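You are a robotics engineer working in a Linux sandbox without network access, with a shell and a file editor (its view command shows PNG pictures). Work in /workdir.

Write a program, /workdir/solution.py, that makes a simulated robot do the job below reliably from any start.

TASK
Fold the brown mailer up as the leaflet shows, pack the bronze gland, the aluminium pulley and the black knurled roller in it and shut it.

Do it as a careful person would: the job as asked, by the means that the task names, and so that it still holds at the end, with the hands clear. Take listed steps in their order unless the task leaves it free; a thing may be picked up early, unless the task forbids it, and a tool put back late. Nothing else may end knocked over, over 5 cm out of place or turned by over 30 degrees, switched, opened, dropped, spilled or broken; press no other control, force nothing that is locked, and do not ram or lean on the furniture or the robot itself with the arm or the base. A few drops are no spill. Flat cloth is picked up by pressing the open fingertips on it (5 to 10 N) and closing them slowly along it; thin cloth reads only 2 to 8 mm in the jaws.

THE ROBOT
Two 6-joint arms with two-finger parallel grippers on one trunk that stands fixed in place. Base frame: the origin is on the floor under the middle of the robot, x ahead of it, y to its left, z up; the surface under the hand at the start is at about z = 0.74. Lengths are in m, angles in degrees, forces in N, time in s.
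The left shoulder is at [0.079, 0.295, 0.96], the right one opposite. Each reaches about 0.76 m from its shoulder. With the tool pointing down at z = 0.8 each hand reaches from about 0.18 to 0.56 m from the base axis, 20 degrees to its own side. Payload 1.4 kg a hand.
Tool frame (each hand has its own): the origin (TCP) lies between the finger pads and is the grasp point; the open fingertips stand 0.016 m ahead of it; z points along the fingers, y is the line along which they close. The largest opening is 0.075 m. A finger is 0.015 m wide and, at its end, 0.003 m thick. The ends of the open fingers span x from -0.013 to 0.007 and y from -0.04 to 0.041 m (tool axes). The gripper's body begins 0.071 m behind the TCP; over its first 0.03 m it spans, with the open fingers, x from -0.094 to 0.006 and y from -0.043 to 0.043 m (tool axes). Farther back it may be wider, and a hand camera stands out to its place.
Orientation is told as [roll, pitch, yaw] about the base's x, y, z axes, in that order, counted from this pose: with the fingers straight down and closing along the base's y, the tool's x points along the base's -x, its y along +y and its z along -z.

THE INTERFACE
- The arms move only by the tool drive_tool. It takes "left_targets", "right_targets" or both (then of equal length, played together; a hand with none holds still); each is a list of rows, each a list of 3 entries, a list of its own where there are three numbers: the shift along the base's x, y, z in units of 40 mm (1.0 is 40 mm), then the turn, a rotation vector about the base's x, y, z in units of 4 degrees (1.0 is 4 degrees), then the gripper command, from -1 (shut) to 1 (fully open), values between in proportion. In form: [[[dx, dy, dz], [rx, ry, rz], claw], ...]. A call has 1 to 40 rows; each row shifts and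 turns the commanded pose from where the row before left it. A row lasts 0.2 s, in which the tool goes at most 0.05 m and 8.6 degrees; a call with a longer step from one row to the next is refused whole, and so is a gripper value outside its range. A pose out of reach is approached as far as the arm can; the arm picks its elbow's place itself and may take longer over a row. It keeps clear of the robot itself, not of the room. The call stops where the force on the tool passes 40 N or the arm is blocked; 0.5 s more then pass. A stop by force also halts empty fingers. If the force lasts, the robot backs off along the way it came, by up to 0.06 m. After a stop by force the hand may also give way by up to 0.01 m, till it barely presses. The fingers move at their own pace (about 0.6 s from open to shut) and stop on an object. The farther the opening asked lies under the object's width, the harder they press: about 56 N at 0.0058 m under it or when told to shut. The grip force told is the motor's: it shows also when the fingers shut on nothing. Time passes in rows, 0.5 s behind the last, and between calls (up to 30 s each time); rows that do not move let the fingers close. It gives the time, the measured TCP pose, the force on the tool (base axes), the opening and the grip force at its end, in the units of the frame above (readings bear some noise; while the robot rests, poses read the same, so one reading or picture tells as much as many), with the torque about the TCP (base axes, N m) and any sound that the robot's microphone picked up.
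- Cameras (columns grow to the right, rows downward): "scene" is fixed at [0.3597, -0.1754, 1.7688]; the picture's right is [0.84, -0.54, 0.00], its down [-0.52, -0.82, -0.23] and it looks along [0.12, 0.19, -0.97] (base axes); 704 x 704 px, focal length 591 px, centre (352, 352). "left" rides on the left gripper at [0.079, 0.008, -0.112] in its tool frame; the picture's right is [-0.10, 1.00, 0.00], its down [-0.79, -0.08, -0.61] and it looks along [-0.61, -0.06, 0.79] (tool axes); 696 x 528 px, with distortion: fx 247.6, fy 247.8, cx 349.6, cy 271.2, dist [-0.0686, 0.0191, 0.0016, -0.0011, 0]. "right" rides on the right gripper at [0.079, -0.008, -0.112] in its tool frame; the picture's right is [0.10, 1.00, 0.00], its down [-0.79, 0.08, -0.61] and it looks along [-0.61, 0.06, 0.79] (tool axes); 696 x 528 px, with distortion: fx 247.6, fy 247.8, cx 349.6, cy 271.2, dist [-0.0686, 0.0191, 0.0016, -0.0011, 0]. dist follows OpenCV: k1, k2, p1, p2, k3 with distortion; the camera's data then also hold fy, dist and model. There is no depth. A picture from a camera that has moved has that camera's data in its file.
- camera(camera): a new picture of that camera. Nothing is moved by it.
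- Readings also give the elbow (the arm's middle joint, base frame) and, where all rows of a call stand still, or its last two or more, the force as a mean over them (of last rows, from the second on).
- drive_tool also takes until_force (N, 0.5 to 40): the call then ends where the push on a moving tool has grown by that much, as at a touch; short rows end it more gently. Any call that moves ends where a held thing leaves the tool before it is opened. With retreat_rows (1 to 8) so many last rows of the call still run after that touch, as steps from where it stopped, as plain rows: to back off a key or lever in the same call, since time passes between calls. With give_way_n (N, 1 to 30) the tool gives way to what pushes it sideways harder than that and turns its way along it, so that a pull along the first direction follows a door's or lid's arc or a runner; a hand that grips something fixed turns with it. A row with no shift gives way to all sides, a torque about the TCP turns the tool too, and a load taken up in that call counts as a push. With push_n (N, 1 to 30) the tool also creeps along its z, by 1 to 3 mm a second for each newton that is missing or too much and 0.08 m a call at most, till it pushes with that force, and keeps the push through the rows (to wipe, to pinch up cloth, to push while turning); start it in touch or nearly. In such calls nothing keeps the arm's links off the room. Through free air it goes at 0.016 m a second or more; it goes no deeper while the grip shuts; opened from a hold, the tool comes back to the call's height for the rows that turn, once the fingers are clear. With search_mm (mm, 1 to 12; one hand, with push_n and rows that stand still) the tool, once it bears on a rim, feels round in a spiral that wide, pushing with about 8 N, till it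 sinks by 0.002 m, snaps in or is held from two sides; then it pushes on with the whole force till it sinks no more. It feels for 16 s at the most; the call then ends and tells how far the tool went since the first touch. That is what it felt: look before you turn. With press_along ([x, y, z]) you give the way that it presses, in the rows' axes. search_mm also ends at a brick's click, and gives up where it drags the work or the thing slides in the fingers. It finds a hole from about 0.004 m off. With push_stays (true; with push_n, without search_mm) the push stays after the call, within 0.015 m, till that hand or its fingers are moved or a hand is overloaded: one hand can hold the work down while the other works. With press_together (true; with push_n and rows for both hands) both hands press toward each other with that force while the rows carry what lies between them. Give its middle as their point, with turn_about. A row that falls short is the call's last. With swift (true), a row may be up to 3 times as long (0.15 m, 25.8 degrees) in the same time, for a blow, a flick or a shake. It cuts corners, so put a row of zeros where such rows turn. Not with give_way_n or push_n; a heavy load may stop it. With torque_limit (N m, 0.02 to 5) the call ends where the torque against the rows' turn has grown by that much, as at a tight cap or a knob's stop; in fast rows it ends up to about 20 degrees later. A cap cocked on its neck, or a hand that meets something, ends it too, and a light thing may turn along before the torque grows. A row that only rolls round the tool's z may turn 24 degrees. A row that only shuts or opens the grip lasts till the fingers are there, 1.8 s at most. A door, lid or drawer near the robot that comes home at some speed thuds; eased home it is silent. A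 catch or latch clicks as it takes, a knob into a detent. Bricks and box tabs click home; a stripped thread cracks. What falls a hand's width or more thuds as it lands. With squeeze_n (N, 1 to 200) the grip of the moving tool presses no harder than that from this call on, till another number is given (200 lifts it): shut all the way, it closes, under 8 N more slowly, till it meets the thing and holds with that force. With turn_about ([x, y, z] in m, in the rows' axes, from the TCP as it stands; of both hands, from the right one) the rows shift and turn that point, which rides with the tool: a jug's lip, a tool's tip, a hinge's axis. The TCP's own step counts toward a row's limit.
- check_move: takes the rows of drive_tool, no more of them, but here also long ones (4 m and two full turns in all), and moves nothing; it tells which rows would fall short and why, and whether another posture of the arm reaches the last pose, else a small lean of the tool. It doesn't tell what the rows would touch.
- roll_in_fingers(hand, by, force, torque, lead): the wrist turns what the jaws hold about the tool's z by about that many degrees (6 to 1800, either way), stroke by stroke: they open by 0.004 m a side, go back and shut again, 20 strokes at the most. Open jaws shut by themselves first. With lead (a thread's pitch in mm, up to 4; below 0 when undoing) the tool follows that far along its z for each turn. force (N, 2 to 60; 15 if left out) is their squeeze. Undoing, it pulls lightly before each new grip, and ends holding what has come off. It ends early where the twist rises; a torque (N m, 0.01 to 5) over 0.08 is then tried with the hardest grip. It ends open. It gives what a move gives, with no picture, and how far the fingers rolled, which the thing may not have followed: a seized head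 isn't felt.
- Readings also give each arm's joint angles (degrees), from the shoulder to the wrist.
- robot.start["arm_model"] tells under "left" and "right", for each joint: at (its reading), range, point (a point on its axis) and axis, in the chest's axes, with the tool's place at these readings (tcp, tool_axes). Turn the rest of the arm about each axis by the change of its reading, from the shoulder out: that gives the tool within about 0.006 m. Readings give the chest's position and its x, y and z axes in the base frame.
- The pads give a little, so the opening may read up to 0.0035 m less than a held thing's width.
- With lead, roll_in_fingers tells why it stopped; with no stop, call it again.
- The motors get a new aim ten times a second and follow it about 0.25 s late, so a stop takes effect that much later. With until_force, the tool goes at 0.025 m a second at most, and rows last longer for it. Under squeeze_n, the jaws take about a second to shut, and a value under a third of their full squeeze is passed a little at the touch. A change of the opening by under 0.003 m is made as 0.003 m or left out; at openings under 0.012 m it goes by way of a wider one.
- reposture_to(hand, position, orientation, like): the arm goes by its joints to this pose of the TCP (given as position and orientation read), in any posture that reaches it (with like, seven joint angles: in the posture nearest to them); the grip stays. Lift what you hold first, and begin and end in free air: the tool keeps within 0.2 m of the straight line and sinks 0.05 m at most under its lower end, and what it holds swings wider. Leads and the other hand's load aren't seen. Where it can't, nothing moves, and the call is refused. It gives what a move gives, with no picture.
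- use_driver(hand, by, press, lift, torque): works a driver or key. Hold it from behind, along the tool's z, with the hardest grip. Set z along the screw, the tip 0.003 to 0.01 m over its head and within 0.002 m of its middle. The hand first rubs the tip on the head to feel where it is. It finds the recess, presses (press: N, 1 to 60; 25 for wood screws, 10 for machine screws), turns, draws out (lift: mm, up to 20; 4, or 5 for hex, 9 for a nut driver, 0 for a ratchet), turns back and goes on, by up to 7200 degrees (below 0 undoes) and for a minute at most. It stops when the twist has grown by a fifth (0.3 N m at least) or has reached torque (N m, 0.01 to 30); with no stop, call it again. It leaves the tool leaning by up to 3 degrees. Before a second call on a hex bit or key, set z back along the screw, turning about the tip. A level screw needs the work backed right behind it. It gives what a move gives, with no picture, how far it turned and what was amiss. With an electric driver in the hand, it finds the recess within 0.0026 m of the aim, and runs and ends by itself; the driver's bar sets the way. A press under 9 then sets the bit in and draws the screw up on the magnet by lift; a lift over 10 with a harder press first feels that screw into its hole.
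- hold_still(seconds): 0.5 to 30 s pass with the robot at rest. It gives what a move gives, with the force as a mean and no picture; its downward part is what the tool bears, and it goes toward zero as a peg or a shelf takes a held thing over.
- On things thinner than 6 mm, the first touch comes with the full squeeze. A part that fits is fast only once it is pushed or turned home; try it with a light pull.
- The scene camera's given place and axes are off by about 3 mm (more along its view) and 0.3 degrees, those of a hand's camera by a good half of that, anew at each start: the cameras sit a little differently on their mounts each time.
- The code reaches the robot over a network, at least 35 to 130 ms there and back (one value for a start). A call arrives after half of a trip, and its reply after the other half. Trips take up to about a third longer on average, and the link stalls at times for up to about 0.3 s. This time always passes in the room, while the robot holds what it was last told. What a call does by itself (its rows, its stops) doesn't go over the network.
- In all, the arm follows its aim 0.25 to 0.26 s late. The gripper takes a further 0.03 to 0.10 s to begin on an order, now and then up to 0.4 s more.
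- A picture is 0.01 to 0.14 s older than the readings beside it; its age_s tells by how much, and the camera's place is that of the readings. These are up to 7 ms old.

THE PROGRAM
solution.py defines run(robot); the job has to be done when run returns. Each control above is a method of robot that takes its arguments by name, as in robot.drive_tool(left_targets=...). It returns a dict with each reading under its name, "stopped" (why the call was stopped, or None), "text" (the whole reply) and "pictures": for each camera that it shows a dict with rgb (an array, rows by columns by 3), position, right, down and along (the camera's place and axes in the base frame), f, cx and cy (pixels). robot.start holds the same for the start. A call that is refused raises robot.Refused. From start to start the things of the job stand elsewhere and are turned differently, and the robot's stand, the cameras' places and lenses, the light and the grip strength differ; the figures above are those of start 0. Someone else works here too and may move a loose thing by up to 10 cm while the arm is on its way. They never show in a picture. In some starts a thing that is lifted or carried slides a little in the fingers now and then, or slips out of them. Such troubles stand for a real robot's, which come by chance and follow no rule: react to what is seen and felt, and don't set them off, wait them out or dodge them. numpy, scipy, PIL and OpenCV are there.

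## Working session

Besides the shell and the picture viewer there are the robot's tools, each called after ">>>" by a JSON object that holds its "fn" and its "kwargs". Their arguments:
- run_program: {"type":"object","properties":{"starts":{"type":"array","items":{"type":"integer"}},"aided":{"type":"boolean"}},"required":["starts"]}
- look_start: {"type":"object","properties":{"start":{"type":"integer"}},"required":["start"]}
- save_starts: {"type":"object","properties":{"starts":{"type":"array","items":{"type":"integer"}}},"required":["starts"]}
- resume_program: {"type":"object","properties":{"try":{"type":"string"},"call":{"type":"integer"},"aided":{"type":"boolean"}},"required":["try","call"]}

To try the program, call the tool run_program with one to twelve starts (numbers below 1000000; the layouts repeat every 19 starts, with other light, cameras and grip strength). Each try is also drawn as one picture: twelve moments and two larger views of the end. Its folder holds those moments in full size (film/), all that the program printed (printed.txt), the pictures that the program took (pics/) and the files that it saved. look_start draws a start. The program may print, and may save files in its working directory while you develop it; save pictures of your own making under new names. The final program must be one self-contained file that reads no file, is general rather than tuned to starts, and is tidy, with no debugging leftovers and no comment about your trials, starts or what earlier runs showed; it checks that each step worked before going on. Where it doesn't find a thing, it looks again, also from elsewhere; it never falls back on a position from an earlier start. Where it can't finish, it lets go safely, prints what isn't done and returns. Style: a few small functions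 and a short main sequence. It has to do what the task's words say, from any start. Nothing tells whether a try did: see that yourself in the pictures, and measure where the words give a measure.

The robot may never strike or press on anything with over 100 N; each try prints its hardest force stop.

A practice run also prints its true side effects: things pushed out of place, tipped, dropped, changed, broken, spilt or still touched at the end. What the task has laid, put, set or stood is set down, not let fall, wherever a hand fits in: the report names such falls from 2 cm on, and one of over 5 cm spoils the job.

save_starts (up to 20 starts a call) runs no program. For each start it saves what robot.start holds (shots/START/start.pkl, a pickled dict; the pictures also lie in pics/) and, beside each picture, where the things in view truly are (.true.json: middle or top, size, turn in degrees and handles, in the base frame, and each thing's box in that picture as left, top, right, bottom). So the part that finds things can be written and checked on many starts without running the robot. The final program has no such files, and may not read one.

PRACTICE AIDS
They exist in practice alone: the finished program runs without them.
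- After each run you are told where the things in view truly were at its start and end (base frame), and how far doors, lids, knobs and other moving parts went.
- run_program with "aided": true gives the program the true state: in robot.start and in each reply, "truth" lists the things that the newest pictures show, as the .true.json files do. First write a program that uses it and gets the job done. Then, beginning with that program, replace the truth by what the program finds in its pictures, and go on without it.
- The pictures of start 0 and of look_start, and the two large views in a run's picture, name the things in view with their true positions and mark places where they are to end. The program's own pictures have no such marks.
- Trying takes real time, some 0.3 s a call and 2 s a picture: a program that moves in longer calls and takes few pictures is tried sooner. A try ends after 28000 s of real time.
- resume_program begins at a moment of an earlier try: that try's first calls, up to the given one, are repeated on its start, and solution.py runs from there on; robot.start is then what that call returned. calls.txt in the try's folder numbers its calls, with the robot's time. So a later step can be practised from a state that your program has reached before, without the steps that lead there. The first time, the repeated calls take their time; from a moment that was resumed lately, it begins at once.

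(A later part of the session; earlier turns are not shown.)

```bash
cd /workdir; cat geo.py; cat dev1.py; cat e.py; cat mk.sh; cat res.py
```

```text
import cv2
import numpy as np
from scipy import ndimage
from scipy.spatial.transform import Rotation

# Lengths are in mm and angles in degrees. Mailer frame: origin on the table under the middle of
# its floor, X along its length, Y toward the lid, Z up.
TABLE_Z = 740.0
CARD = 3.0
TOOL_DOWN = np.diag([-1.0, 1.0, -1.0])
TIP = 16.0


def turn(axis, degrees):
    axis = np.eye(3)["xyz".index(axis)] if isinstance(axis, str) else np.asarray(axis, float)
    return Rotation.from_rotvec(axis * degrees, degrees=True).as_matrix()


def pose(position=(0, 0, 0), axes=np.eye(3)):
    matrix = np.eye(4)
    matrix[:3, :3], matrix[:3, 3] = axes, position
    return matrix


def place(matrix, points):
    return np.asarray(points, float) @ matrix[:3, :3].T + matrix[:3, 3]


def about(point, axes):
    return pose(np.asarray(point, float) - axes @ np.asarray(point, float), axes)


def mirrored(half):
    return half + [(-x, y) for x, y in half[::-1]]


def die_cut():
    """Panels by name: (parent, point on the crease, axis of the crease, outline when flat)."""
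    panels = {
        "floor": (None, None, None, mirrored([(98.3, -54), (98.3, 54)])),
        "front": ("floor", (0, -54), (-1, 0), mirrored([(95, -120), (95, -54)])),
        "back": ("floor", (0, 54), (1, 0), mirrored([(95, 54), (95, 120)])),
        "lid": ("back", (0, 120), (1, 0), mirrored([(87, 120), (87, 224.5)])),
        "flap": ("lid", (0, 224.5), (1, 0), mirrored([(82.5, 224.5), (82.5, 264), (80, 274), (73, 281), (63, 284)])),
    }
    ear = [(95, 57), (141, 57), (145, 61), (145, 102), (121, 116), (95, 118)]
    sides = {
        "outer": ("floor", [(98.3, -55), (164.3, -55), (164.3, 55), (98.3, 55)]),
        "top": ("outer", [(164.3, -51), (171, -51), (171, 51), (164.3, 51)]),
        "inner": ("top", [(171, -51), (235.5, -48.3), (235.5, 48.3), (171, 51)]),
        "back ear": ("back", ear),
        "front ear": ("front", [(x, -y) for x, y in ear[::-1]]),
        "wing": ("lid", [(87, 122), (99, 124), (110, 129), (122, 138), (133, 151), (144, 167), (144, 198), (87, 218)]),
    }
    for side, sign in (("left", -1), ("right", 1)):
        for name, (parent, outline) in sides.items():
            parent = f"{side} {parent}" if parent in sides else parent
            corners = [(sign * x, y) for x, y in outline][::sign]
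            panels[f"{side} {name}"] = (parent, (sign * outline[0][0], 0), (0, -sign), corners)
    return panels


PANELS = die_cut()


def panel_poses(folds):
    """Where each panel's flat coordinates lie in the mailer frame, for the given crease angles."""
    poses = {}
    for name, (parent, point, axis, _) in PANELS.items():
        if parent is None:
            poses[name] = pose((0, 0, CARD / 2))
        else:
            poses[name] = poses[parent] @ about((*point, 0), turn((*axis, 0), folds.get(name, 0.0)))
    return poses


class View:
    """A picture with its lens and the camera's pose in the base frame."""

    def __init__(self, picture):
        self.rgb = picture["rgb"]
        self.focal = np.array([picture["f"], picture.get("fy", picture["f"])])
        self.centre = np.array([picture["cx"], picture["cy"]]) - 0.5
        self.dist = np.array(picture.get("dist", np.zeros(5)), float)
        axes = Rotation.from_matrix(np.array([picture[k] for k in ("right", "down", "along")]).T).as_matrix()
        self.pose = pose(1000 * np.array(picture["position"]), axes)

    def pixels(self, points):
        """Pixels of points given in the camera's own frame."""
        depth = np.maximum(points[..., 2], 1.0)
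        x, y = (np.clip(points[..., i] / depth, -2, 2) for i in (0, 1))
        k1, k2, p1, p2, _ = self.dist
        r = x * x + y * y
        gain = 1 + k1 * r + k2 * r * r
        bent = x * gain + 2 * p1 * x * y + p2 * (r + 2 * x * x), y * gain + p1 * (r + 2 * y * y) + 2 * p2 * x * y
        return np.stack(bent, -1) * self.focal + self.centre

    def project(self, points):
        return self.pixels(place(np.linalg.inv(self.pose), points))


def joint_axes(model, angles):
    """Points on the axes of an arm's joints, their directions, and the tool's pose (base frame)."""
    chain, points, axes = pose((0, 0, 960)), [], []
    for point, axis, at, angle in zip(model["point"], model["axis"], model["at"], angles):
        point = 1000 * np.array(point)
        points.append(place(chain, point))
        axes.append(chain[:3, :3] @ axis)
        chain = chain @ about(point, turn(axis, angle - at))
    return np.array(points), np.array(axes), chain @ pose(1000 * np.array(model["tcp"]), np.array(model["tool_axes"]).T)
np.set_printoptions(precision=1,suppress=True,linewidth=200); STATE=None
JOINTS=[0,1,3,4,5,6]; KP=np.array([80,80,80,10,10,10.])
def down(yaw=0,lean=0,toward=0):
    "tool down; yaw: direction (box deg) in which the body side (-x) points; fingers then lean by `lean` to point toward direction `toward`"
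    return turn('z',toward)@turn('y',-lean)@turn('z',-toward)@turn('z',yaw)@TOOL_DOWN
def rotvec(R): return Rotation.from_matrix(R).as_rotvec(degrees=True)
class Arm:
    def __init__(s,h,r,cal):
        s.h=h; s.model=r['arm_model'][h] if 'arm_model' in r else ARM[h]; s.cal=np.array(cal); s.bias=np.zeros(3); s.update(r); s.cmd=s.read.copy(); s.grip=np.clip(r[h+'_opening']/0.0375-1,-1,1); s.grip=-1 if s.grip<-0.8 else s.grip
    def update(s,r):
        s.read=reading(r,s.h)@pose((0,0,TIP)); s.q=np.array(r[s.h+'_joint angles']); s.force=np.array(r[s.h+'_ft_force']); s.opening=1000*r[s.h+'_opening']
    def jac(s,q):
        P,A,T=joint_axes(s.model,q); T=T@pose((0,0,TIP))
        return np.r_[np.cross(np.radians(A),T[:3,3]-P).T,A.T][:,JOINTS],T
    def ik(s,T,q):
        q=q.copy()
        for i in range(12):
            J,F=s.jac(q); e=np.r_[T[:3,3]-F[:3,3],rotvec(T[:3,:3]@F[:3,:3].T)]
            if np.abs(e).max()<0.2: break
            dq=np.linalg.solve(J.T@J+1e-3*np.eye(6),J.T@e); q[JOINTS]+=dq*min(1,25/np.abs(dq).max())
        return q
    def err(s,q): return s.jac(q)[0]@s.cal[:6]+np.r_[s.cal[6:9],0,0,0]
    def true(s):
        e=s.err(s.q); return pose(s.read[:3,3]+e[:3],turn(e[3:],1)@s.read[:3,:3])
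    def command(s,T,q,F=None,at=(0,0,0),Mo=(0,0,0)):
        q=s.ik(T,q); e=s.err(q); C=pose(T[:3,3]-e[:3]+s.bias,turn(e[3:],-1)@T[:3,:3])
        if F is not None and np.any(F):
            J,A=s.jac(q); dq=np.zeros(7); dq[JOINTS]=np.degrees((np.degrees(J[:3].T@F)/1000+J[3:].T@(np.cross(T[:3,:3]@np.array(at,float),F)/1000+Mo))/KP); B=s.jac(q+dq)[1]
            if np.linalg.norm((B-A)[:3,3])>135: print('OFFSET',s.h,(B-A)[:3,3],F,file=__import__('sys').stderr)
            C=pose(C[:3,3]+B[:3,3]-A[:3,3],B[:3,:3]@A[:3,:3].T@C[:3,:3])
        return C,q
SHORT={'front wall':'F','back wall':'B','lid':'Lid','tuck flap':'Fl'}
class Dev:
    def __init__(s,robot,start,M=None):
        s.robot=robot; s.fake=type(robot).__name__=='Fake'; s.r=robot.start; s.T={}; s.take(s.r)
        s.arm={h:Arm(h,s.r,CAL[start,h]) for h in('left','right')}
        s.log=[]
        if STATE and not s.fake:
            for h,(c,g,b) in STATE['arm'].items(): s.arm[h].cmd=np.array(c); s.arm[h].grip=g; s.arm[h].bias=np.array(b)
            s.T={**STATE['T'],**s.T}
        s.note()
        if 'brown mailer' not in s.T: s.look(quiet=True)
        s.frame()
    def note(s,**k):
        if s.fake: return
        s.log.append(dict(time=s.r['time'],T=dict(s.T),arm={h:(a.cmd.tolist(),float(a.grip),a.bias.tolist()) for h,a in s.arm.items()},q={h:a.q for h,a in s.arm.items()},read={h:a.read for h,a in s.arm.items()},**k))
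        __import__('pickle').dump(s.log,open('log.pkl','wb'))
    def take(s,r):
        t=r.get('truth') or []
        if isinstance(t,dict): t=t['things']
        for x in t: s.T[x['name']]=x
        return t
    def frame(s):
        m=s.T['brown mailer']; s.M=pose([*(1000*np.array(m['centre'][:2])),740],turn('z',m['yaw']))
    def look(s,*cams,quiet=False):
        seen={}
        for c in cams or ['scene']:
            s.pic=s.robot.camera(camera=c)
            for x in s.take(s.pic): seen[x['name']]=x
        m=s.T['brown mailer']; A={}
        for n,x in sorted(seen.items()):
            if 'now' in x and abs(x['now'])>0.9: w=n[13:]; A[SHORT.get(w,''.join(k[0] for k in w.split()))]=round(x['now'])
        if not quiet: print('  LOOK',place(np.linalg.inv(s.M),1000*np.array(m['centre']))[:2].round(),m['yaw'],'tilt',m['tilt'],' '.join(f'{k}={v}' for k,v in A.items()))
        s.A=__import__('collections').defaultdict(lambda:60*s.fake,{SHORT.get(n[13:],''.join(k[0] for k in n[13:].split())):x['now'] for n,x in s.T.items() if 'now' in x and not s.fake})
    def seen(s,h):
        "tip by the hand camera, flat blank only"
        p=s.robot.camera(camera=h); s.take(p); a=s.arm[h]; tool=reading(s.r,h)
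        x,n,m,e=fit_camera(View(p['pictures'][h]),s.M,tool,a.opening); R=tool[:3,:3]
        x=x-np.r_[R@a.cal[9:12]+np.cross(np.radians(R@a.cal[12:]),R@[-79,0,128]),R@a.cal[12:]]; x-=a.err(a.q)
        print('  SEEN extra',x[:3]@s.M[:3,:3],x[3:]@s.M[:3,:3],n,m)
    def tip(s,h,off=(0,0,0)): return place(np.linalg.inv(s.M)@s.arm[h].true(),off)
    def restore(s,old):
        D={h:(place(C,(0,0,-TIP))-place(R,(0,0,-TIP)),rotvec(C[:3,:3]@R[:3,:3].T)) for h,(C,R) in old.items()}; n=int(max(max(np.linalg.norm(p)/20,np.linalg.norm(r)/6) for p,r in D.values()))+1
        r=s.robot.drive_tool(**{h+'_targets':[[list(p/n/40),list(w/n/4),float(s.arm[h].grip)]]*n for h,(p,w) in D.items()}); print('  RESTORED',s.r['stopped'][:70],r['stopped'])
        for h,b in s.arm.items(): b.update(r); b.cmd=old[h][0]
    def jaws(s,h,mm,n=1,**kw):
        a=s.arm[h]; a.grip=mm/37.5-1; s.r=s.robot.drive_tool(**{h+'_targets':[[[0,0,0],[0,0,0],float(a.grip)]]*n},**kw)
        old={k:(b.cmd,b.read) for k,b in s.arm.items()}
        for b in s.arm.values(): b.update(s.r)
        if s.r['stopped']: s.restore(old)
        s.note(); print(f"  jaws {h[0]} {a.opening:.1f} {s.r[h+'_grip_force']}",s.r['stopped'] or '',*[l for l in s.r['text'].split('\n') if 'click' in l or 'sound' in l])
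    def go(s,left=None,right=None,step=40,off=(0,0,0),tag='',soft=False,**kw):
        P={h:v for h,v in(('left',left),('right',right)) if v}
        rows={h:[] for h in P}; Q={h:s.arm[h].q for h in P}
        for i in range(max(map(len,P.values()))):
            D={};n=1
            for h,v in P.items():
                a=s.arm[h]; w=v[min(i,len(v)-1)]; F=None; at=off if h==list(P)[0] else (0,0,0); Mo=np.zeros(3)
                for x in w[2:]:
                    if isinstance(x,dict): at=x.get('at',at); Mo=s.M[:3,:3]@np.array(x.get('M',Mo),float)
                    elif np.ndim(x): F=s.M[:3,:3]@np.array(x,float)
                    else: a.grip=x
                C,Q[h]=a.command(s.M@pose(w[0],w[1])@pose(-np.array(at,float)),Q[h],F,at,Mo)
                dp=place(C,(0,0,-TIP))-place(a.cmd,(0,0,-TIP)); dr=rotvec(C[:3,:3]@a.cmd[:3,:3].T)
                n=max(n,int(np.ceil(np.linalg.norm(dp)/step-1e-6)),int(np.ceil(np.linalg.norm(dr)/8))); D[h]=dp,dr; a.cmd=C
            for h,(dp,dr) in D.items(): rows[h]+=[[list(dp/n/40),list(dr/n/4),float(s.arm[h].grip)]]*n
        N=len(rows[h]); was={k:a.read for k,a in s.arm.items()}
        for i in range(0,N,40):
            s.r=s.robot.drive_tool(**{h+'_targets':v[i:i+40] for h,v in rows.items()},**kw)
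            for a in s.arm.values(): a.update(s.r)
            if s.r['stopped']:
                print('  STOP',s.r['stopped'][:185],'of',N)
                if 'until_force' not in kw and not soft: s.look('left','right','scene'); raise SystemExit
                if 'held thing' in s.r['stopped']: s.restore({k:(a.cmd,a.read if k in P else was[k]) for k,a in s.arm.items()})
                else:
                    for a in s.arm.values(): a.cmd=a.read.copy()
                break
        for h in P:
            a=s.arm[h]; w=P[h][-1]; gap=np.linalg.norm((a.cmd-a.read)[:3,3])
            if not any(np.ndim(x) for x in w[2:]) and tag=='-' and 'short by' not in s.r['text']:
                if np.linalg.norm((a.cmd-a.read)[:3,3]-a.bias)>9: print('  GAP',h,(a.cmd-a.read)[:3,3],a.bias)
                a.bias+=0.4*np.clip((a.cmd-a.read)[:3,3]-a.bias,-8,8)
            if 'short by' in s.r['text'] and gap>10 and not any(np.ndim(x) for x in w[2:]): a.cmd=a.read.copy(); a.cmd[:3,3]+=a.bias; print('  RESYNC',h)
        s.note(rows=rows,free={h:not any(np.ndim(x) for x in P[h][-1][2:]) and tag=='-' for h in P})
        ex=[l for l in s.r['text'].split('\n') if not l.startswith(('left_','right_','chest','time','left joints','right joints','truth','stops so far'))]
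        ex=[e for e in ex if not e.startswith('stopped in')]
        if tag!='-' or ex: print(tag,*[f"{h[0]} {s.tip(h,off)} F{s.arm[h].force@s.M[:3,:3]} o{s.arm[h].opening:.0f}" for h in P],*[e.split('as far as the arm can')[-1][:130] for e in ex])
        return s.r
def hand(side,out=0,fwd=0,yaw=0,swing=0):
    return turn('z',-side*swing)@turn('x',fwd)@turn('y',side*out)@turn('z',90+side*yaw)@TOOL_DOWN
def polar(h,u,a,r,t=0):
    u=np.array(u,float); z=np.array([0,0,1.]); c,s=np.cos(np.radians(a)),np.sin(np.radians(a))
    return np.array(h,float)+r*(u*c+z*s)+t*(z*c-u*s)
H={-1:'left',1:'right'}
def hold(d,side,xy,R,n=22,above=110):
    h=H[side]; p=np.array([*xy,5.])
    d.go(**{h:[(p-above*R[:,2],R,-1),(p,R)]},step=25,tag='-')
    d.go(**{h:[(p-[0,0,2],R,(0,0,-n))]},step=12,tag='hold')
def away(d,side,dist=100):
    a=d.arm[H[side]]; T=np.linalg.inv(d.M)@a.true(); d.go(**{H[side]:[(T[:3,3],T[:3,:3]),(T[:3,3]-dist*T[:3,2],T[:3,:3])]},step=15,tag='-')
V=lambda *a:np.array(a,float)
def radial(side,xy):
    v=V(*xy[:2])-[60,-300*side]; return turn('z',np.degrees(np.arctan2(v[1],v[0])))@turn('y',-np.interp(np.hypot(*v),[380,500,600,700],[0,22,37,52]))@TOOL_DOWN
def park(d):
    M=d.M; d.M=pose((0,0,740)); P=lambda n:1000*np.array(d.T[n]['centre'][:2])
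    d.go(**{H[s]:[(V(330,-s*300,170),radial(s,(330,-s*300)),1)] for s in(-1,1)},tag='-'); d.look(quiet=True)
    for n,s,to in(('bronze gland',-1,(350,440)),('aluminium pulley',-1,(450,440)),('black knurled roller',1,(380,-440))):
        h=H[s]; q=V(*to,3); Q=radial(s,q); old=V(0,0)
        while np.abs(P(n)-old).max()>4:
            old=P(n); p=V(*old,3); R=radial(s,p); p=p+6*R[:,2]*[1,1,0]; d.go(**{h:[(p+[0,0,60],R,1),(p+[0,0,35],R)]},step=30,tag='-'); d.look(h,'scene',quiet=True)
        d.go(**{h:[(p,R)]},step=20,tag='-'); d.go(**{h:[(p,R,-1)]},squeeze_n=30,tag='-')
        d.go(**{h:[(p+[0,0,30],R),(q+[0,0,30],Q),(q+[0,0,10],Q),(q,Q)]},step=30,tag='-'); d.go(**{h:[(q,Q,1)]},squeeze_n=200,tag='-'); d.go(**{h:[(q+[0,0,90],Q)]},tag='-')
    d.M=M

def settle(d,h,p,R,at=(0,0,0),*extra):
    "go to p in free air, correcting by the readings"
    p=V(*p); e=0*p
    for k in range(3):
        d.go(**{h:[(p+e,R,*extra)]},off=at,step=15,tag='-'); m=p-d.tip(h,at); e=e+0.8*m
        if np.abs(m[:2]).max()<1: break
    return e*[1,1,0]
def back_pinch(d,side,then):
    h=H[side]; p=V(109*side,48.9,3); R=lambda a:hand(side,0,a,90); at=(0,36.5*side,0); F=(0,-5,-25); go=lambda *w,**k:d.go(**{h:list(w)},**k)
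< truncated lines 264-297 >
...20,170],[41,37]),z=I(a,[90,150],[31,24])),R(a)); p=C(-25)[0]
    go((V(s*220,20,100),R(0),-1),(V(s*190,112,50),R(0)),(V(s*130,112,31),R(0)),(V(s*134,80,31),R(0)),step=25,tag='-')
    go(*[C(a) for a in(0,20,40,60,80)],step=12); L(d); go(*[C(a) for a in(100,120,135,150,165,180)],step=12); L(d); d.robot.hold_still(seconds=6)
    p=C(80)[0]; go(*[C(a) for a in(160,140,120,100,80)],(p+[s*50,-10,60],R(80)),step=25,tag='-'); L(d,'back ear')
def front_ear(d,s,w=84,o=55):
    h=H[s]; go=lambda *w,**k:d.go(**{h:list(w)},**k); at=(0,-s*(o/2+1),0)
    R=lambda a:hand(s,40,0,90,I(a,[0,90],[15,0])); C=lambda a:(ear_point(s,'front',a,w),R(a)); p=C(-25)[0]
    go((V(s*190,-40,130),R(0),o/37.5-1),(p+[0,0,70],R(0)),C(-25),off=at,tag='-')
    go(*[C(a) for a in(0,20,40,60,80,100,120,135)],off=at,step=12); L(d)
    go(pinch_pose(s,w),step=8,tag='-'); d.jaws(h,0,squeeze_n=28); go((*pinch_pose(s,w),(0,0,-14)),step=10,tag='pinched',soft=True); L(d,'front ear')
def pinch_pose(s,a): return polar((s*64,-54,1.5),(0,-1,0),a,33,1),hand(s,40,90-a,90)

BASE=pose((0,0,740)); CANON=turn('z',-90)
def planar(x,y,yaw): return pose((x,y,740),turn('z',yaw))
def where(d): return V(*d.M[:2,3],np.degrees(np.arctan2(d.M[1,0],d.M[0,0])))
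def wrap(a): return (a+180)%360-180
def presser(s,p): return CANON@hand(s,20,I(np.hypot(p[0]-60,p[1]+300*s),[400,520],[0,18]),90)
SPOTS=[(s*x,y,0) for s in(-1,1) for x,y in((205,0),(131,0),(118,87),(118,-87),(112,175),(50,255),(60,170),(60,-90))]
def slide(d,goal,edge,press=9):
    now=where(d); e=V(*goal)-now; e[2]=wrap(e[2]); poses=[planar(*(now+e*t)) for t in np.linspace(0,1,2+int(abs(e[2])/12))]
    P=np.array([place(M,SPOTS) for M in poses])
    ok={s:((P[...,0]>max(265,edge+20))&(np.hypot(P[...,0]-60,P[...,1]+300*s)<500)&(np.hypot(P[...,0]-60,P[...,1]+300*s)>240)).all(0) for s in(-1,1)}
    gap,i,j=max(((P[:,i,1]-P[:,j,1]).min(),i,j) for i in np.flatnonzero(ok[-1]) for j in np.flatnonzero(ok[1])); print('stroke',now,e,SPOTS[i],SPOTS[j],gap)
    T={-1:P[:,i]-[0,0,740],1:P[:,j]-[0,0,740]}; M=d.M; d.M=BASE; up=lambda z:V(0,0,z); R={s:presser(s,max(T[s],key=lambda p:np.hypot(p[0]-60,p[1]+300*s))) for s in T}
    both=lambda f,**k:d.go(**{H[s]:f(s,T[s],R[s]) for s in T},**k)
    both(lambda s,t,R:[(t[0]+up(60),R,-1),(t[0]+up(8),R)],step=40,tag='-')
    drag=lambda a,b:(b-a)/max(np.linalg.norm(b-a),1)*(0.35*press+1.5)
    both(lambda s,t,R:[(t[0]+up(2),R,up(-press)),(t[0]+up(2),R,up(-press))],step=10,tag='-')
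    both(lambda s,t,R:[(b+up(2),R,up(-press)+drag(a,b)) for a,b in zip(t,t[1:])],step=15,tag='slide')
    both(lambda s,t,R:[(t[-1]+up(2),R,up(-press)),(t[-1]+up(4),R),(t[-1]+up(70),R)],step=25,tag='-')
    d.M=M
    if d.fake: d.T['brown mailer'].update(centre=[goal[0]/1000,goal[1]/1000,.741],yaw=goal[2])
    d.look('left','right','scene',quiet=True); d.frame()
def shift(d,goal,edge,tol=(12,4),**k):
    for n in range(8):
        now=where(d); e=V(*goal)-now; e[2]=wrap(e[2])
        if np.hypot(*e[:2])<tol[0] and abs(e[2])<tol[1]: print('at',now); return
        f=1 if d.fake else 1.15; slide(d,now+e*min(f,42/max(abs(e[2]),1)),edge,**k)
def front(d):
    h='right'; p=V(22,-47,3); Q=lambda a:hand(1,0,-a,90); at=(0,-38.5,0); F=(0,3,-24); go=lambda *w,**k:d.go(**{h:list(w)},**k)
    R=lambda a:hand(-1,I(a,[20,60,140],[58,55,25]),0,0,I(a,[20,90,140],[95,100,115]))
    C=lambda a,f=0,r=0:(polar((-55,-54,1.5),(0,-1,0),a,r or I(a,[20,45,130],[51,52,54]),I(a,[20,50],[-9,-3])),R(a),polar((0,0,0),(0,-1,0),a,0,f))
    d.go(left=[(V(-55,-190,70),R(0),-1),(V(-55,-185,25),R(0))],right=[(p+[0,0,60]-Q(-2)@V(*at),Q(-2),1),(p+[0,0,15]-Q(-2)@V(*at),Q(-2))],tag='-')
    p=p+settle(d,h,p+[0,0,6],Q(-2),at); print(d.tip(h,at),d.arm[h].opening)
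    go((p,Q(-2)),(p,Q(-2),(0,0,F[2])),off=at,step=10,tag='-')
    go((p,Q(-2),-1,F),off=at,squeeze_n=14,tag='-'); o=d.arm[h].opening
    for A in((6,12),(17,22)): go(*[(p,Q(a),-1,F,dict(M=(-0.25,0,0))) for a in A],off=(0,-(o/2+2),0),step=10,squeeze_n=14,tag=f'rolled {o}'); print(d.r['right_grip_force'])
    d.look(h)
    assert d.A['F']>12
    d.go(left=[(V(-55,-135,10),R(0)),C(17),C(23)],step=15,tag='under'); d.look('left')
    go((p,Q(22),1,(0,0,-15)),off=at,squeeze_n=200,tag='-')
    go((p,Q(22)),(p+[0,25,35],Q(25)),off=at,step=20,tag='-')
    hold(d,1,(-15,15),hand(1,0,-25,90),above=35,n=20); L(d); assert d.A['F']>8; d.frame()
    sweep(d,'left',C,(35,50,65,80,95,110,125,140,147),6,9); L(d); assert d.fake or d.A['F']>120
    d.robot.hold_still(seconds=20); L(d)
    d.go(left=[C(a) for a in(135,120,100,80,62)]+[C(62,0,90),(V(-100,-230,130),hand(-1,30,0,0,80))],step=30,tag='-'); away(d,1,110); L(d,'front'); d.frame()
def carry(d,goal,s=1,X=25):
    "grip the front wall and move the box"
    h=H[s]; a=d.A['F'] if not d.fake else 80; R=hand(s,8,3,90); p=polar((s*X,-54,1.5),(0,-1,0),max(a,85),42); go=lambda *w,**k:d.go(**{h:list(w)},**k)
    go((p-70*R[:,2],R,0),(p,R),step=25,tag='-'); go((p,R,-1),squeeze_n=15,tag='grip')
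    now=where(d); e=V(*goal)-now; e[2]=wrap(e[2]); W=[np.linalg.inv(d.M)@planar(*(now+e*t)) for t in np.linspace(0,1,2+int(abs(e[2])/12))[1:]]
    go(*[(place(T,p),T[:3,:3]@R) for T in W],step=25,tag='carried'); p,R=place(W[-1],p),W[-1][:3,:3]@R
    go((p,R,0),squeeze_n=200,tag='-'); go((p-70*R[:,2],R),step=25,tag='-')
    if d.fake: d.T['brown mailer'].update(centre=[goal[0]/1000,goal[1]/1000,.741],yaw=goal[2])
    L(d,'carried'); d.frame(); print('at',where(d))
def back1(d):
    R=lambda a:hand(-1,60,0,0,I(a,[0,60,100],[22,5,-5])); C=lambda a,X=-62:(polar((X,54,1.5),(0,1,0),a,186,-8),R(a))
    d.go(left=[(V(-200,100,110),R(0),-1),(V(-130,235,60),R(0))],tag='-')
    def under(): d.go(left=[C(6,-120),C(6),C(13)],step=20,tag='under'); d.look('left')
    back_pinch(d,1,under)
    hold(d,1,(55,-10),hand(1,30,8,90),above=60,n=15); d.look('left','right'); d.frame(); assert d.A['B']>6
    d.go(left=[C(a) for a in(20,30,45,60,75,90)],step=20); L(d)
    d.go(left=[C(a) for a in(75,60,45,33)]+[C(33,-130)],step=25,tag='-'); away(d,1,110); L(d,'back1'); d.frame(); assert d.A['B']>25

def sweep(d,h,C,angles,f,most):
    "follow the arc C(a)=(tip,R) in steps, learning the load from the lag"
    side=np.zeros(3)
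    for a in angles:
        p,R=C(a)[:2]; n=C(a+1)[0]-C(a-1)[0]; n/=np.linalg.norm(n); side-=n*(side@n)
        d.go(**{h:[(p+side,R,f*n)]},step=12,tag='-'); e=(p-d.tip(h))*(not d.fake)
        f=np.clip(f+0.2*(e@n),0.01,most); side+=np.clip(0.6*(e-n*(e@n)),-4,4); print(f'  sw{a} {e@n:.0f} {e-n*(e@n)} f{f:.1f}',end='')
    print()
def wall_pose(s,a,X=40,out=35,r=42): return polar((s*X,-54,1.5),(0,-1,0),a,r),hand(s,out,90-a,90)
def grip_front(d,s,a=82):
    h=H[s]; p,R=wall_pose(s,d.A['F'] if not d.fake else 83); go=lambda *w,**k:d.go(**{h:list(w)},**k)
    go((p+[0,0,80],R,-0.1),(p+[0,0,40],R),step=30,tag='-'); e=settle(d,h,p,R); d.jaws(h,0,squeeze_n=30); go((*wall_pose(s,a),(0,0,-4)),step=10,tag='-')
def free_front(d,s,to=None,o=26):
    h=H[s]; T=np.linalg.inv(d.M)@d.arm[h].true(); p,R=T[:3,3],T[:3,:3]
    d.go(**{h:[(p,R)]},tag='-'); d.jaws(h,o,squeeze_n=200); d.go(**{h:[(p+[0,0,50],R),(p+[0,0,50]+(to or [s*90,0,40]),R)]},step=25,tag='-')
def nudge(d,s,to=98,frm=60):
    h=H[s]; R=lambda a:hand(s,62,0,0,I(a,[45,100],[15,-5])); C=lambda a,X=60:(polar((s*X,54,1.5),(0,1,0),a,150,-6),R(a))
    d.go(**{h:[(V(s*200,100,140),R(50),-1),C(frm,180),C(frm)]+[C(a) for a in(75,90,to)]},step=25,tag='nudged'); L(d)
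    d.go(**{h:[C(a) for a in(90,80,75)]+[C(75,180)]},step=15,tag='-'); L(d)
def chain_up(d,s):
    h,g=H[s],H[-s]; p,Q=wall_pose(-s,86); T=pose((0,0,10))@about((0,54,0),turn('x',-12)@turn('y',-3*s))
    R=lambda a:hand(s,I(a,[20,50,90],[58,52,25]),I(a,[20,60],[0,20]),0)
    C=lambda a:(polar((s*98.3,-10,1.5),(s,0,0),a,118,I(a,[20,50],[-9,-3])),R(a))
    d.go(**{g:[(place(T,p),T[:3,:3]@Q)],h:[(V(s*250,-10,120),R(0),-1)]},step=25,tag='lifted')
    d.go(**{h:[(V(s*262,-10,50),R(0)),(V(s*255,-10,12),R(0)),(V(s*220,-10,12),R(0))]},step=15,tag='under'); L(d)
    d.go(**{g:[(p,Q),(p,Q,(0,0,-4))],h:[C(17),C(22)]},step=8,tag='set'); L(d); d.frame()
    d.go(**{h:[C(a) for a in(35,50,65,80,90)]},step=15,tag='up'); L(d,'up')
def lid_pose(s,a,back=0):
    R=hand(s,72,a-90,90); return polar((s*75,54,1.5),(0,1,0),a,118)-back*R[:,2],R
def grip_lid(d,s,to=90):
    h=H[s]; b=d.A['B'] if not d.fake else 72; go=lambda *w,**k:d.go(**{h:list(w)},**k)
    go((*lid_pose(s,b,110),0.5),step=30,tag='-'); go(lid_pose(s,b,40),step=25,tag='-'); p,R=lid_pose(s,b); e=settle(d,h,p,R); go((p+e,R,-1),squeeze_n=25,tag='grip lid')
    go(*[(*lid_pose(s,a),(0,0,-5)) for a in np.linspace(b,to,4)],step=10,tag='upright'); L(d)
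def free_lid(d,s,b=88):
    h=H[s]; go=lambda *w,**k:d.go(**{h:list(w)},**k)
    go(lid_pose(s,b),tag='-'); go((*lid_pose(s,b),0.7),squeeze_n=200,tag='-'); go(lid_pose(s,b-4,110),step=25,tag='-')
def roll(d,s):
    h,g=H[s],H[-s]; go=lambda *w,**k:d.go(**{h:list(w)},**k)
    def W(X,z,lean,F=(0,0),o=48): return V(s*X,I(z,[30,100],[28,10]),z),hand(s,lean,I(z,[30,100],[46,35]),0),o/37.5-1,V(s*F[0],0,F[1]-1e-3),dict(at=(0,s*o/2,0))
    go(*[W(101,116,25,o=o) for o in(10,20,30,40,48)],step=10,tag='-')
    go(W(85,112,25,(-2.5,0)),W(70,99,25,(-2,-2)),W(66,78,25,(-1,-4)),W(65,68,25,(0,-4.5)),step=8,tag='90'); L(d)
    go(W(56,65,25,(-2,-4)),W(54,47,15,(-2,-3)),step=8,tag='120'); L(d)
    go(W(53,32,8,(-2,-2)),step=8,tag='135'); L(d)
    p,R=V(s*95,28,20),hand(s,0,46,0)
    def P(o,f,z=14): return V(s*(100-o/2),28,z)+R@V(6,0,-87),R,V(-s,0,-f-1e-3),dict(at=(6,0,-87))
    for o,f,z in((34,0,26),(20,0,22),(9,0,20),(9,10,14),(6,20,14)):
        d.jaws(h,o); go(P(o,f,z),step=8,tag=f'{o} {f}',soft=True); L(d); assert d.fake or d.A[h[0]+'iw']+d.A[h[0]+'wt']>120
def clamp_pose(s,z=7,y=13): return V(s*95.5,y,z),hand(s,0,40,0)
def clamp(d,s):
    "hand s pinches both ears on its side and wipes them down to the floor"
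    h=H[s]; go=lambda *w,**k:d.go(**{h:list(w)},**k); p,R=clamp_pose(s,24,20)
    go((p+[0,-25,95],R,0.3),(p+[0,-10,35],R),step=30,tag='-'); e=settle(d,h,p,R); L(d)
    d.jaws(h,0,squeeze_n=9); L(d); p=clamp_pose(s)[0]+e
    for f in(8,16): go((p,R,(0,-1,-f)),step=8,tag='wipe',soft=True); L(d)
def unclamp(d,s):
    h=H[s]; p,R=clamp_pose(s,10); d.go(**{h:[(p,R)]},tag='-'); d.jaws(h,49,squeeze_n=200); d.go(**{h:[(p+[0,-25,100],R)]},step=20,tag='-')
def chain_arc(s,a,r=118): return polar((s*98.3,-5,1.5),(s,0,0),a,r,-3),hand(s,I(a,[30,50,90],[52,45,25]),I(a,[20,60],[10,28]),0)

def lift_lid(d,s=1):
    "hand s grips the front wall and tips the box so that the other finger gets under the flap"
    h,g=H[s],H[-s]; p,Q=wall_pose(s,86); T=pose((0,0,4))@about((0,-54,0),turn('x',13))
    R=lambda a:hand(-s,60,0,0,I(a,[0,60,100],[22,5,-5])); C=lambda a,X=62:(polar((-s*X,54,1.5),(0,1,0),a,186,-8),R(a))
    d.go(**{h:[(p,Q),(place(T,p),T[:3,:3]@Q)],g:[(V(-s*200,100,110),R(0),-1),(V(-s*130,235,60),R(0))]},step=30,tag='lifted'); L(d)
    d.go(**{g:[C(5,120),C(5),C(10)]},step=20,tag='under'); L(d)
    d.go(**{h:[(p,Q)]},step=10,tag='-'); L(d); free_front(d,s,(0,30,25))
    hold(d,s,(s*55,-10),hand(s,30,8,90),above=75,n=15); L(d); d.frame(); assert d.A['B']>6
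    d.go(**{g:[C(a) for a in(20,30,45,60,75,90)]},step=20); L(d)
    d.go(**{g:[C(a) for a in(75,60,45,33)]+[C(33,130)]},step=25,tag='-'); away(d,s,110); L(d,'back1'); d.frame(); assert d.A['B']>25
def chain_C(s,a,r=118): return polar((s*98.3,-5,1.5),(s,0,0),a,r,I(a,[20,50],[-9,-3])),hand(s,I(a,[20,50,90],[58,50,25]),I(a,[20,60,90],[0,20,30]),0)
def chain_lift(d,s,held,T,n=14):
    h,g=H[s],H[-s]; p,Q=held; C=lambda a:chain_C(s,a); R=C(0)[1]
    d.go(**{g:[(p,Q),(place(T,p),T[:3,:3]@Q)],h:[(V(s*220,-20,150),R,-1),(V(s*262,-5,70),R)]},step=20,tag='lifted',soft=True)
    d.go(**{h:[(V(s*255,-5,12),R),(V(s*220,-5,12),R)]},step=15,tag='under'); L(d)
    d.go(**{g:[(p,Q),(p,Q,(0,0,-n))],h:[C(17),C(22)]},step=10,tag='set',soft=True); L(d); d.frame(); assert d.A[h[0]+'ow']>8
    d.go(**{h:[C(a) for a in(35,50,65,80,90)]},step=15,tag='up'); L(d,'up')
def chain_down(d,s): d.go(**{H[s]:[chain_C(s,a) for a in(70,50,30,18)]+[chain_C(s,18,165),(V(s*250,0,130),chain_C(s,18)[1])]},step=20,tag='-')
def rods_pose(s,z): 
    R=hand(s,67,0,90); return V(s*93,0,z)+R@V(-6,0,28),R
def rods(d,s):
    h=H[s]; go=lambda *w,**k:d.go(**{h:list(w)},**k); p,R=rods_pose(s,74); F=lambda f:(V(0,0,-f),dict(at=(6,0,-28))); P=lambda z,f:(V(s*93,0,z),R,*F(f))
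    go((p+[s*30,-10,60],R,0.7),(p+[0,0,15],R),step=25,tag='-'); e=settle(d,h,p,R); L(d)
    go(P(66,.01),P(63,13),step=10,tag='rods'); L(d)
    for o,z in((48,61),(32,56)): d.jaws(h,o); go(P(z,14),step=10,tag=f'rods {o}',soft=True); L(d)
def unrods(d,s):
    p,R=rods_pose(s,60); d.go(**{H[s]:[(p,R),(p+[0,0,25],R),(p+[s*60,-10,70],R)]},step=20,tag='-')
def wall_grip(s): return V(s*95,26,14),hand(s,0,46,0)
def leave(d,s):
    h=H[s]; p,R=wall_grip(s); d.go(**{h:[(p+[0,0,4],R)]},tag='-'); d.jaws(h,50,squeeze_n=200); L(d)
    d.go(**{h:[(p+[0,-20,75],R),(p+[s*80,-20,100],hand(s,25,30,0))]},step=20,tag='-'); L(d,'left')
def haul(d,s,goal):
    h=H[s]; p,R=wall_pose(s,84); now=where(d); e=V(*goal)-now; e[2]=wrap(e[2]); T=np.linalg.inv(d.M)@planar(*(now+e)); p,R=place(T,p),T[:3,:3]@R
    d.go(**{h:[(p,R),(p,R),(p,R,(0,0,-14))]},step=12,tag='hauled')
    if d.fake: d.T['brown mailer'].update(centre=[goal[0]/1000,goal[1]/1000,.741],yaw=goal[2])
    L(d); d.frame(); print('at',where(d))
def run(robot):
    d=Dev(robot,10)
    if d.fake: d.T['brown mailer'].update(centre=[.365,.033,.741],yaw=-91); d.frame(); d.go(left=[(V(-200,0,150),hand(-1,30,0,40))],right=[(V(40,-60,130),hand(1,10,0,90))])
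    L(d); d.frame(); back2(d)
    d.go(right=[(V(120,-60,170),hand(1,35,0,90))],left=[(V(-220,0,150),hand(-1,50,0,0))],tag='-')
    grip_front(d,1,84); haul(d,1,(392,0,-90)); back_ear(d,-1); assert d.A['lbe']>55; d.frame(); front_ear(d,-1); free_front(d,1); d.frame(); back_ear(d,1); d.frame(); front_ear(d,1); d.robot.hold_still(seconds=5); free_front(d,1,o=45); L(d,'ears'); d.frame()
    nudge(d,1); d.frame()
    chain_lift(d,1,pinch_pose(-1,90),pose((0,0,10))@about((0,54,0),turn('x',-9)@turn('y',-3))); assert d.fake or min(d.A['F'],d.A['B'])>84
    roll(d,1); L(d,'first'); leave(d,1)
#!/bin/bash
cd /workdir; cat "$@" | grep -v '^from geo import' > /workdir/solution.py; python3 -m py_compile solution.py
"res.py RUN CALL|t=TIME : writes state.py for a resume"
import sys,pickle,numpy as np
from off import rundir
d=rundir(sys.argv[1]); C=[(int(l.split()[0]),float(l.split()[1]),l.split()[3]) for l in open(d+'/calls.txt') if l[0].isdigit()]
a=sys.argv[2]; n,t,k=[c for c in C if c[1]<=float(a[2:])+.06][-1] if a.startswith('t=') else C[-1] if a=='end' else [c for c in C if c[0]==int(a)][0]
log=pickle.load(open(d+'/log.pkl','rb')); i=max(i for i,e in enumerate(log) if e['time']<=t+.11); e=log[i]; T=log[min(i+1,len(log)-1)]['T']
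open('state.py','w').write('STATE='+repr(dict(arm=e['arm'],T={k:{x:v[x] for x in v if x in('name','centre','yaw','tilt','now')} for k,v in T.items()}))+'\n'); print(d.split('/')[-1],'call',n,t,k,'log',e['time'])
```

```bash
cd /workdir; awk '/^def back_pinch/,/^def front_ear/' dev1.py; cat runs/063_start10/printed.txt | cut -c1-220 | tail -n 50
```

```text
def back_pinch(d,side,then):
    h=H[side]; p=V(109*side,48.9,3); R=lambda a:hand(side,0,a,90); at=(0,36.5*side,0); F=(0,-5,-25); go=lambda *w,**k:d.go(**{h:list(w)},**k)
    go((p+[0,0,50],R(-2),0.867),(p+[0,0,15],R(-2)),off=at,tag='-'); p=p+settle(d,h,p+[0,0,6],R(-2),at); print(d.tip(h,at),d.arm[h].opening)
    if not d.fake: d.seen(h)
    go((p,R(-2)),(p,R(-2),(0,0,F[2])),off=at,step=10,tag='-')
    go((p,R(-2),-1,F),off=at,squeeze_n=18,tag='-'); o=d.arm[h].opening
    go(*[(p,R(a),F,dict(M=(0.25,0,0))) for a in(8,15,20)],off=(0,side*(o/2+2),0),step=10,tag=f'rolled {o}'); d.look(h)
    assert d.A['B']>10
    then()
    go((p,R(20),1,(0,0,-10)),off=at,squeeze_n=200,tag='-')
    go((p,R(20)),(p+[5*side,-25,45],R(20)),off=at,step=20,tag='-'); d.look(h)
I=np.interp
def L(d,tag=''):
    d.look('left','right','scene')
    if tag: print('==',tag,d.r['time'])
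def overfold(d,h,C,u,target,dwell):
    f=5; a=135
    for k in range(9):
        d.go(**{h:[(*C(a+3),V(0,-0.25*u*f,-f))]},step=10,tag='-'); t=d.tip(h); a=183-np.degrees(np.arctan2(t[2]-1.5,54-u*t[1])); print(f'  f{f:.0f} a{a:.0f}',end='')
        if a>target-1 or f>=27 or d.fake and k>3: break
        f+=np.clip(0.5*(target-a),1.5,5)
    print(); L(d); d.robot.hold_still(seconds=dwell); L(d); return min(a,160)
def back2(d,a0=40,target=157):
    hold(d,1,(185,0),hand(1,35,0,0),above=110,n=20)
    R=lambda a:hand(-1,I(a,[45,95,130,170],[68,62,30,20]),0,I(a,[95,135],[0,80]),I(a,[45,90,120,170],[8,-8,-25,-10]))
    C=lambda a,X=-55:(polar((X,54,1.5),(0,1,0),a,I(a,[95,130],[190,56]),I(a,[95,130],[-8,-3])),R(a))
    S=lambda a:(C(a,-110)[0],hand(-1,62,0,0,20))
    d.go(left=[S(a0-10),C(a0-10)]+[C(a) for a in(45,60,80,90,100,110,120,130,138)],step=20); L(d)
    a=overfold(d,'left',C,1,target,10)
    d.go(left=[C(a)]+[C(a) for a in range(140,79,-10)]+[C(76),S(76)],step=25,tag='-'); away(d,1,70); L(d,'back2'); d.frame()
def ear_point(s,e,a,w,r=38,z=31,t=-4):
    n=f"{H[s]} {e} ear"; return place(panel_poses({e:w,n:a})[n],(s*(95+r),(54+z)*(1 if e=='back' else -1),t))
def back_ear(d,s):
    w=d.A['B'] if not d.fake else 75; h=H[s]; go=lambda *w,**k:d.go(**{h:list(w)},**k)
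    R=lambda a:hand(s,I(a,[120,170],[60,52]),0,0,I(a,[0,90,140,175],[0,5,30,55]))
    C=lambda a:(ear_point(s,'back',a,I(a,[30,90,140],[w,min(w,89),72]),r=I(a,[120,170],[41,37]),z=I(a,[90,150],[31,24])),R(a)); p=C(-25)[0]
    go((V(s*220,20,100),R(0),-1),(V(s*190,112,50),R(0)),(V(s*130,112,31),R(0)),(V(s*134,80,31),R(0)),step=25,tag='-')
    go(*[C(a) for a in(0,20,40,60,80)],step=12); L(d); go(*[C(a) for a in(100,120,135,150,165,180)],step=12); L(d); d.robot.hold_still(seconds=6)
    p=C(80)[0]; go(*[C(a) for a in(160,140,120,100,80)],(p+[s*50,-10,60],R(80)),step=25,tag='-'); L(d,'back ear')
def front_ear(d,s,w=84,o=55):
  LOOK [ 0. -0.] -93.0 tilt 0 B=34 F=83 rbe=1
hold r [190.   -1.8  -0.5] F[ 1.5 -1.3 21.1] o0
 l [-52.   17.5  49.8] F[0.2 2.7 1.9] o0
  LOOK [ 0. -0.] -93.0 tilt 0 B=124 F=83
  f5 a134  f10 a139  f15 a144  f20 a150  f23 a154  f25 a156
  LOOK [ 0. -0.] -93.0 tilt 0 B=149 F=83 lbe=-28 rbe=-28
  LOOK [ 0. -1.] -93.0 tilt 0 B=161 F=57 lbe=-74 Lid=-6 rbe=-74
  LOOK [ 0. -1.] -93.0 tilt 0 B=98 lbe=-41 rbe=-41
== back2 195.7
  jaws r 2.2 32.3 
hauled r [ 79.2 -34.8  34.7] F[-0.7  0.8  9.2] o2
  LOOK [36. 23.] -90.0 tilt 0 B=94 F=85 rbe=-40
at [383.  -6. -90.]
 l [-105.5   13.4   31.9] F[-0.1  1.2 -1.2] o0
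  LOOK [0. 0.] -90.0 tilt 0 B=94 F=85 lbe=-40
 l [-56.2  50.2  22.9] F[-0.8  0.4  0.9] o0
  LOOK [0. 0.] -90.0 tilt 0 B=81 F=85 lbe=-40
  LOOK [0. 0.] -90.0 tilt 0 B=81 F=85 lbe=-40
== back ear 230.1
Traceback (most recent call last):
  File "solution.py", line 531, in run
    grip_front(d,1,84); haul(d,1,(392,0,-90)); back_ear(d,-1); assert d.A['lbe']>55; d.frame(); front_ear(d,-1); free_front(d,1); d.frame(); back_ear(d,1); d.frame(); front_ear(d,1); d.robot.hold_still(seconds=5); free_f
                                                                      ^^^^^^^^^^^^^
AssertionError
```

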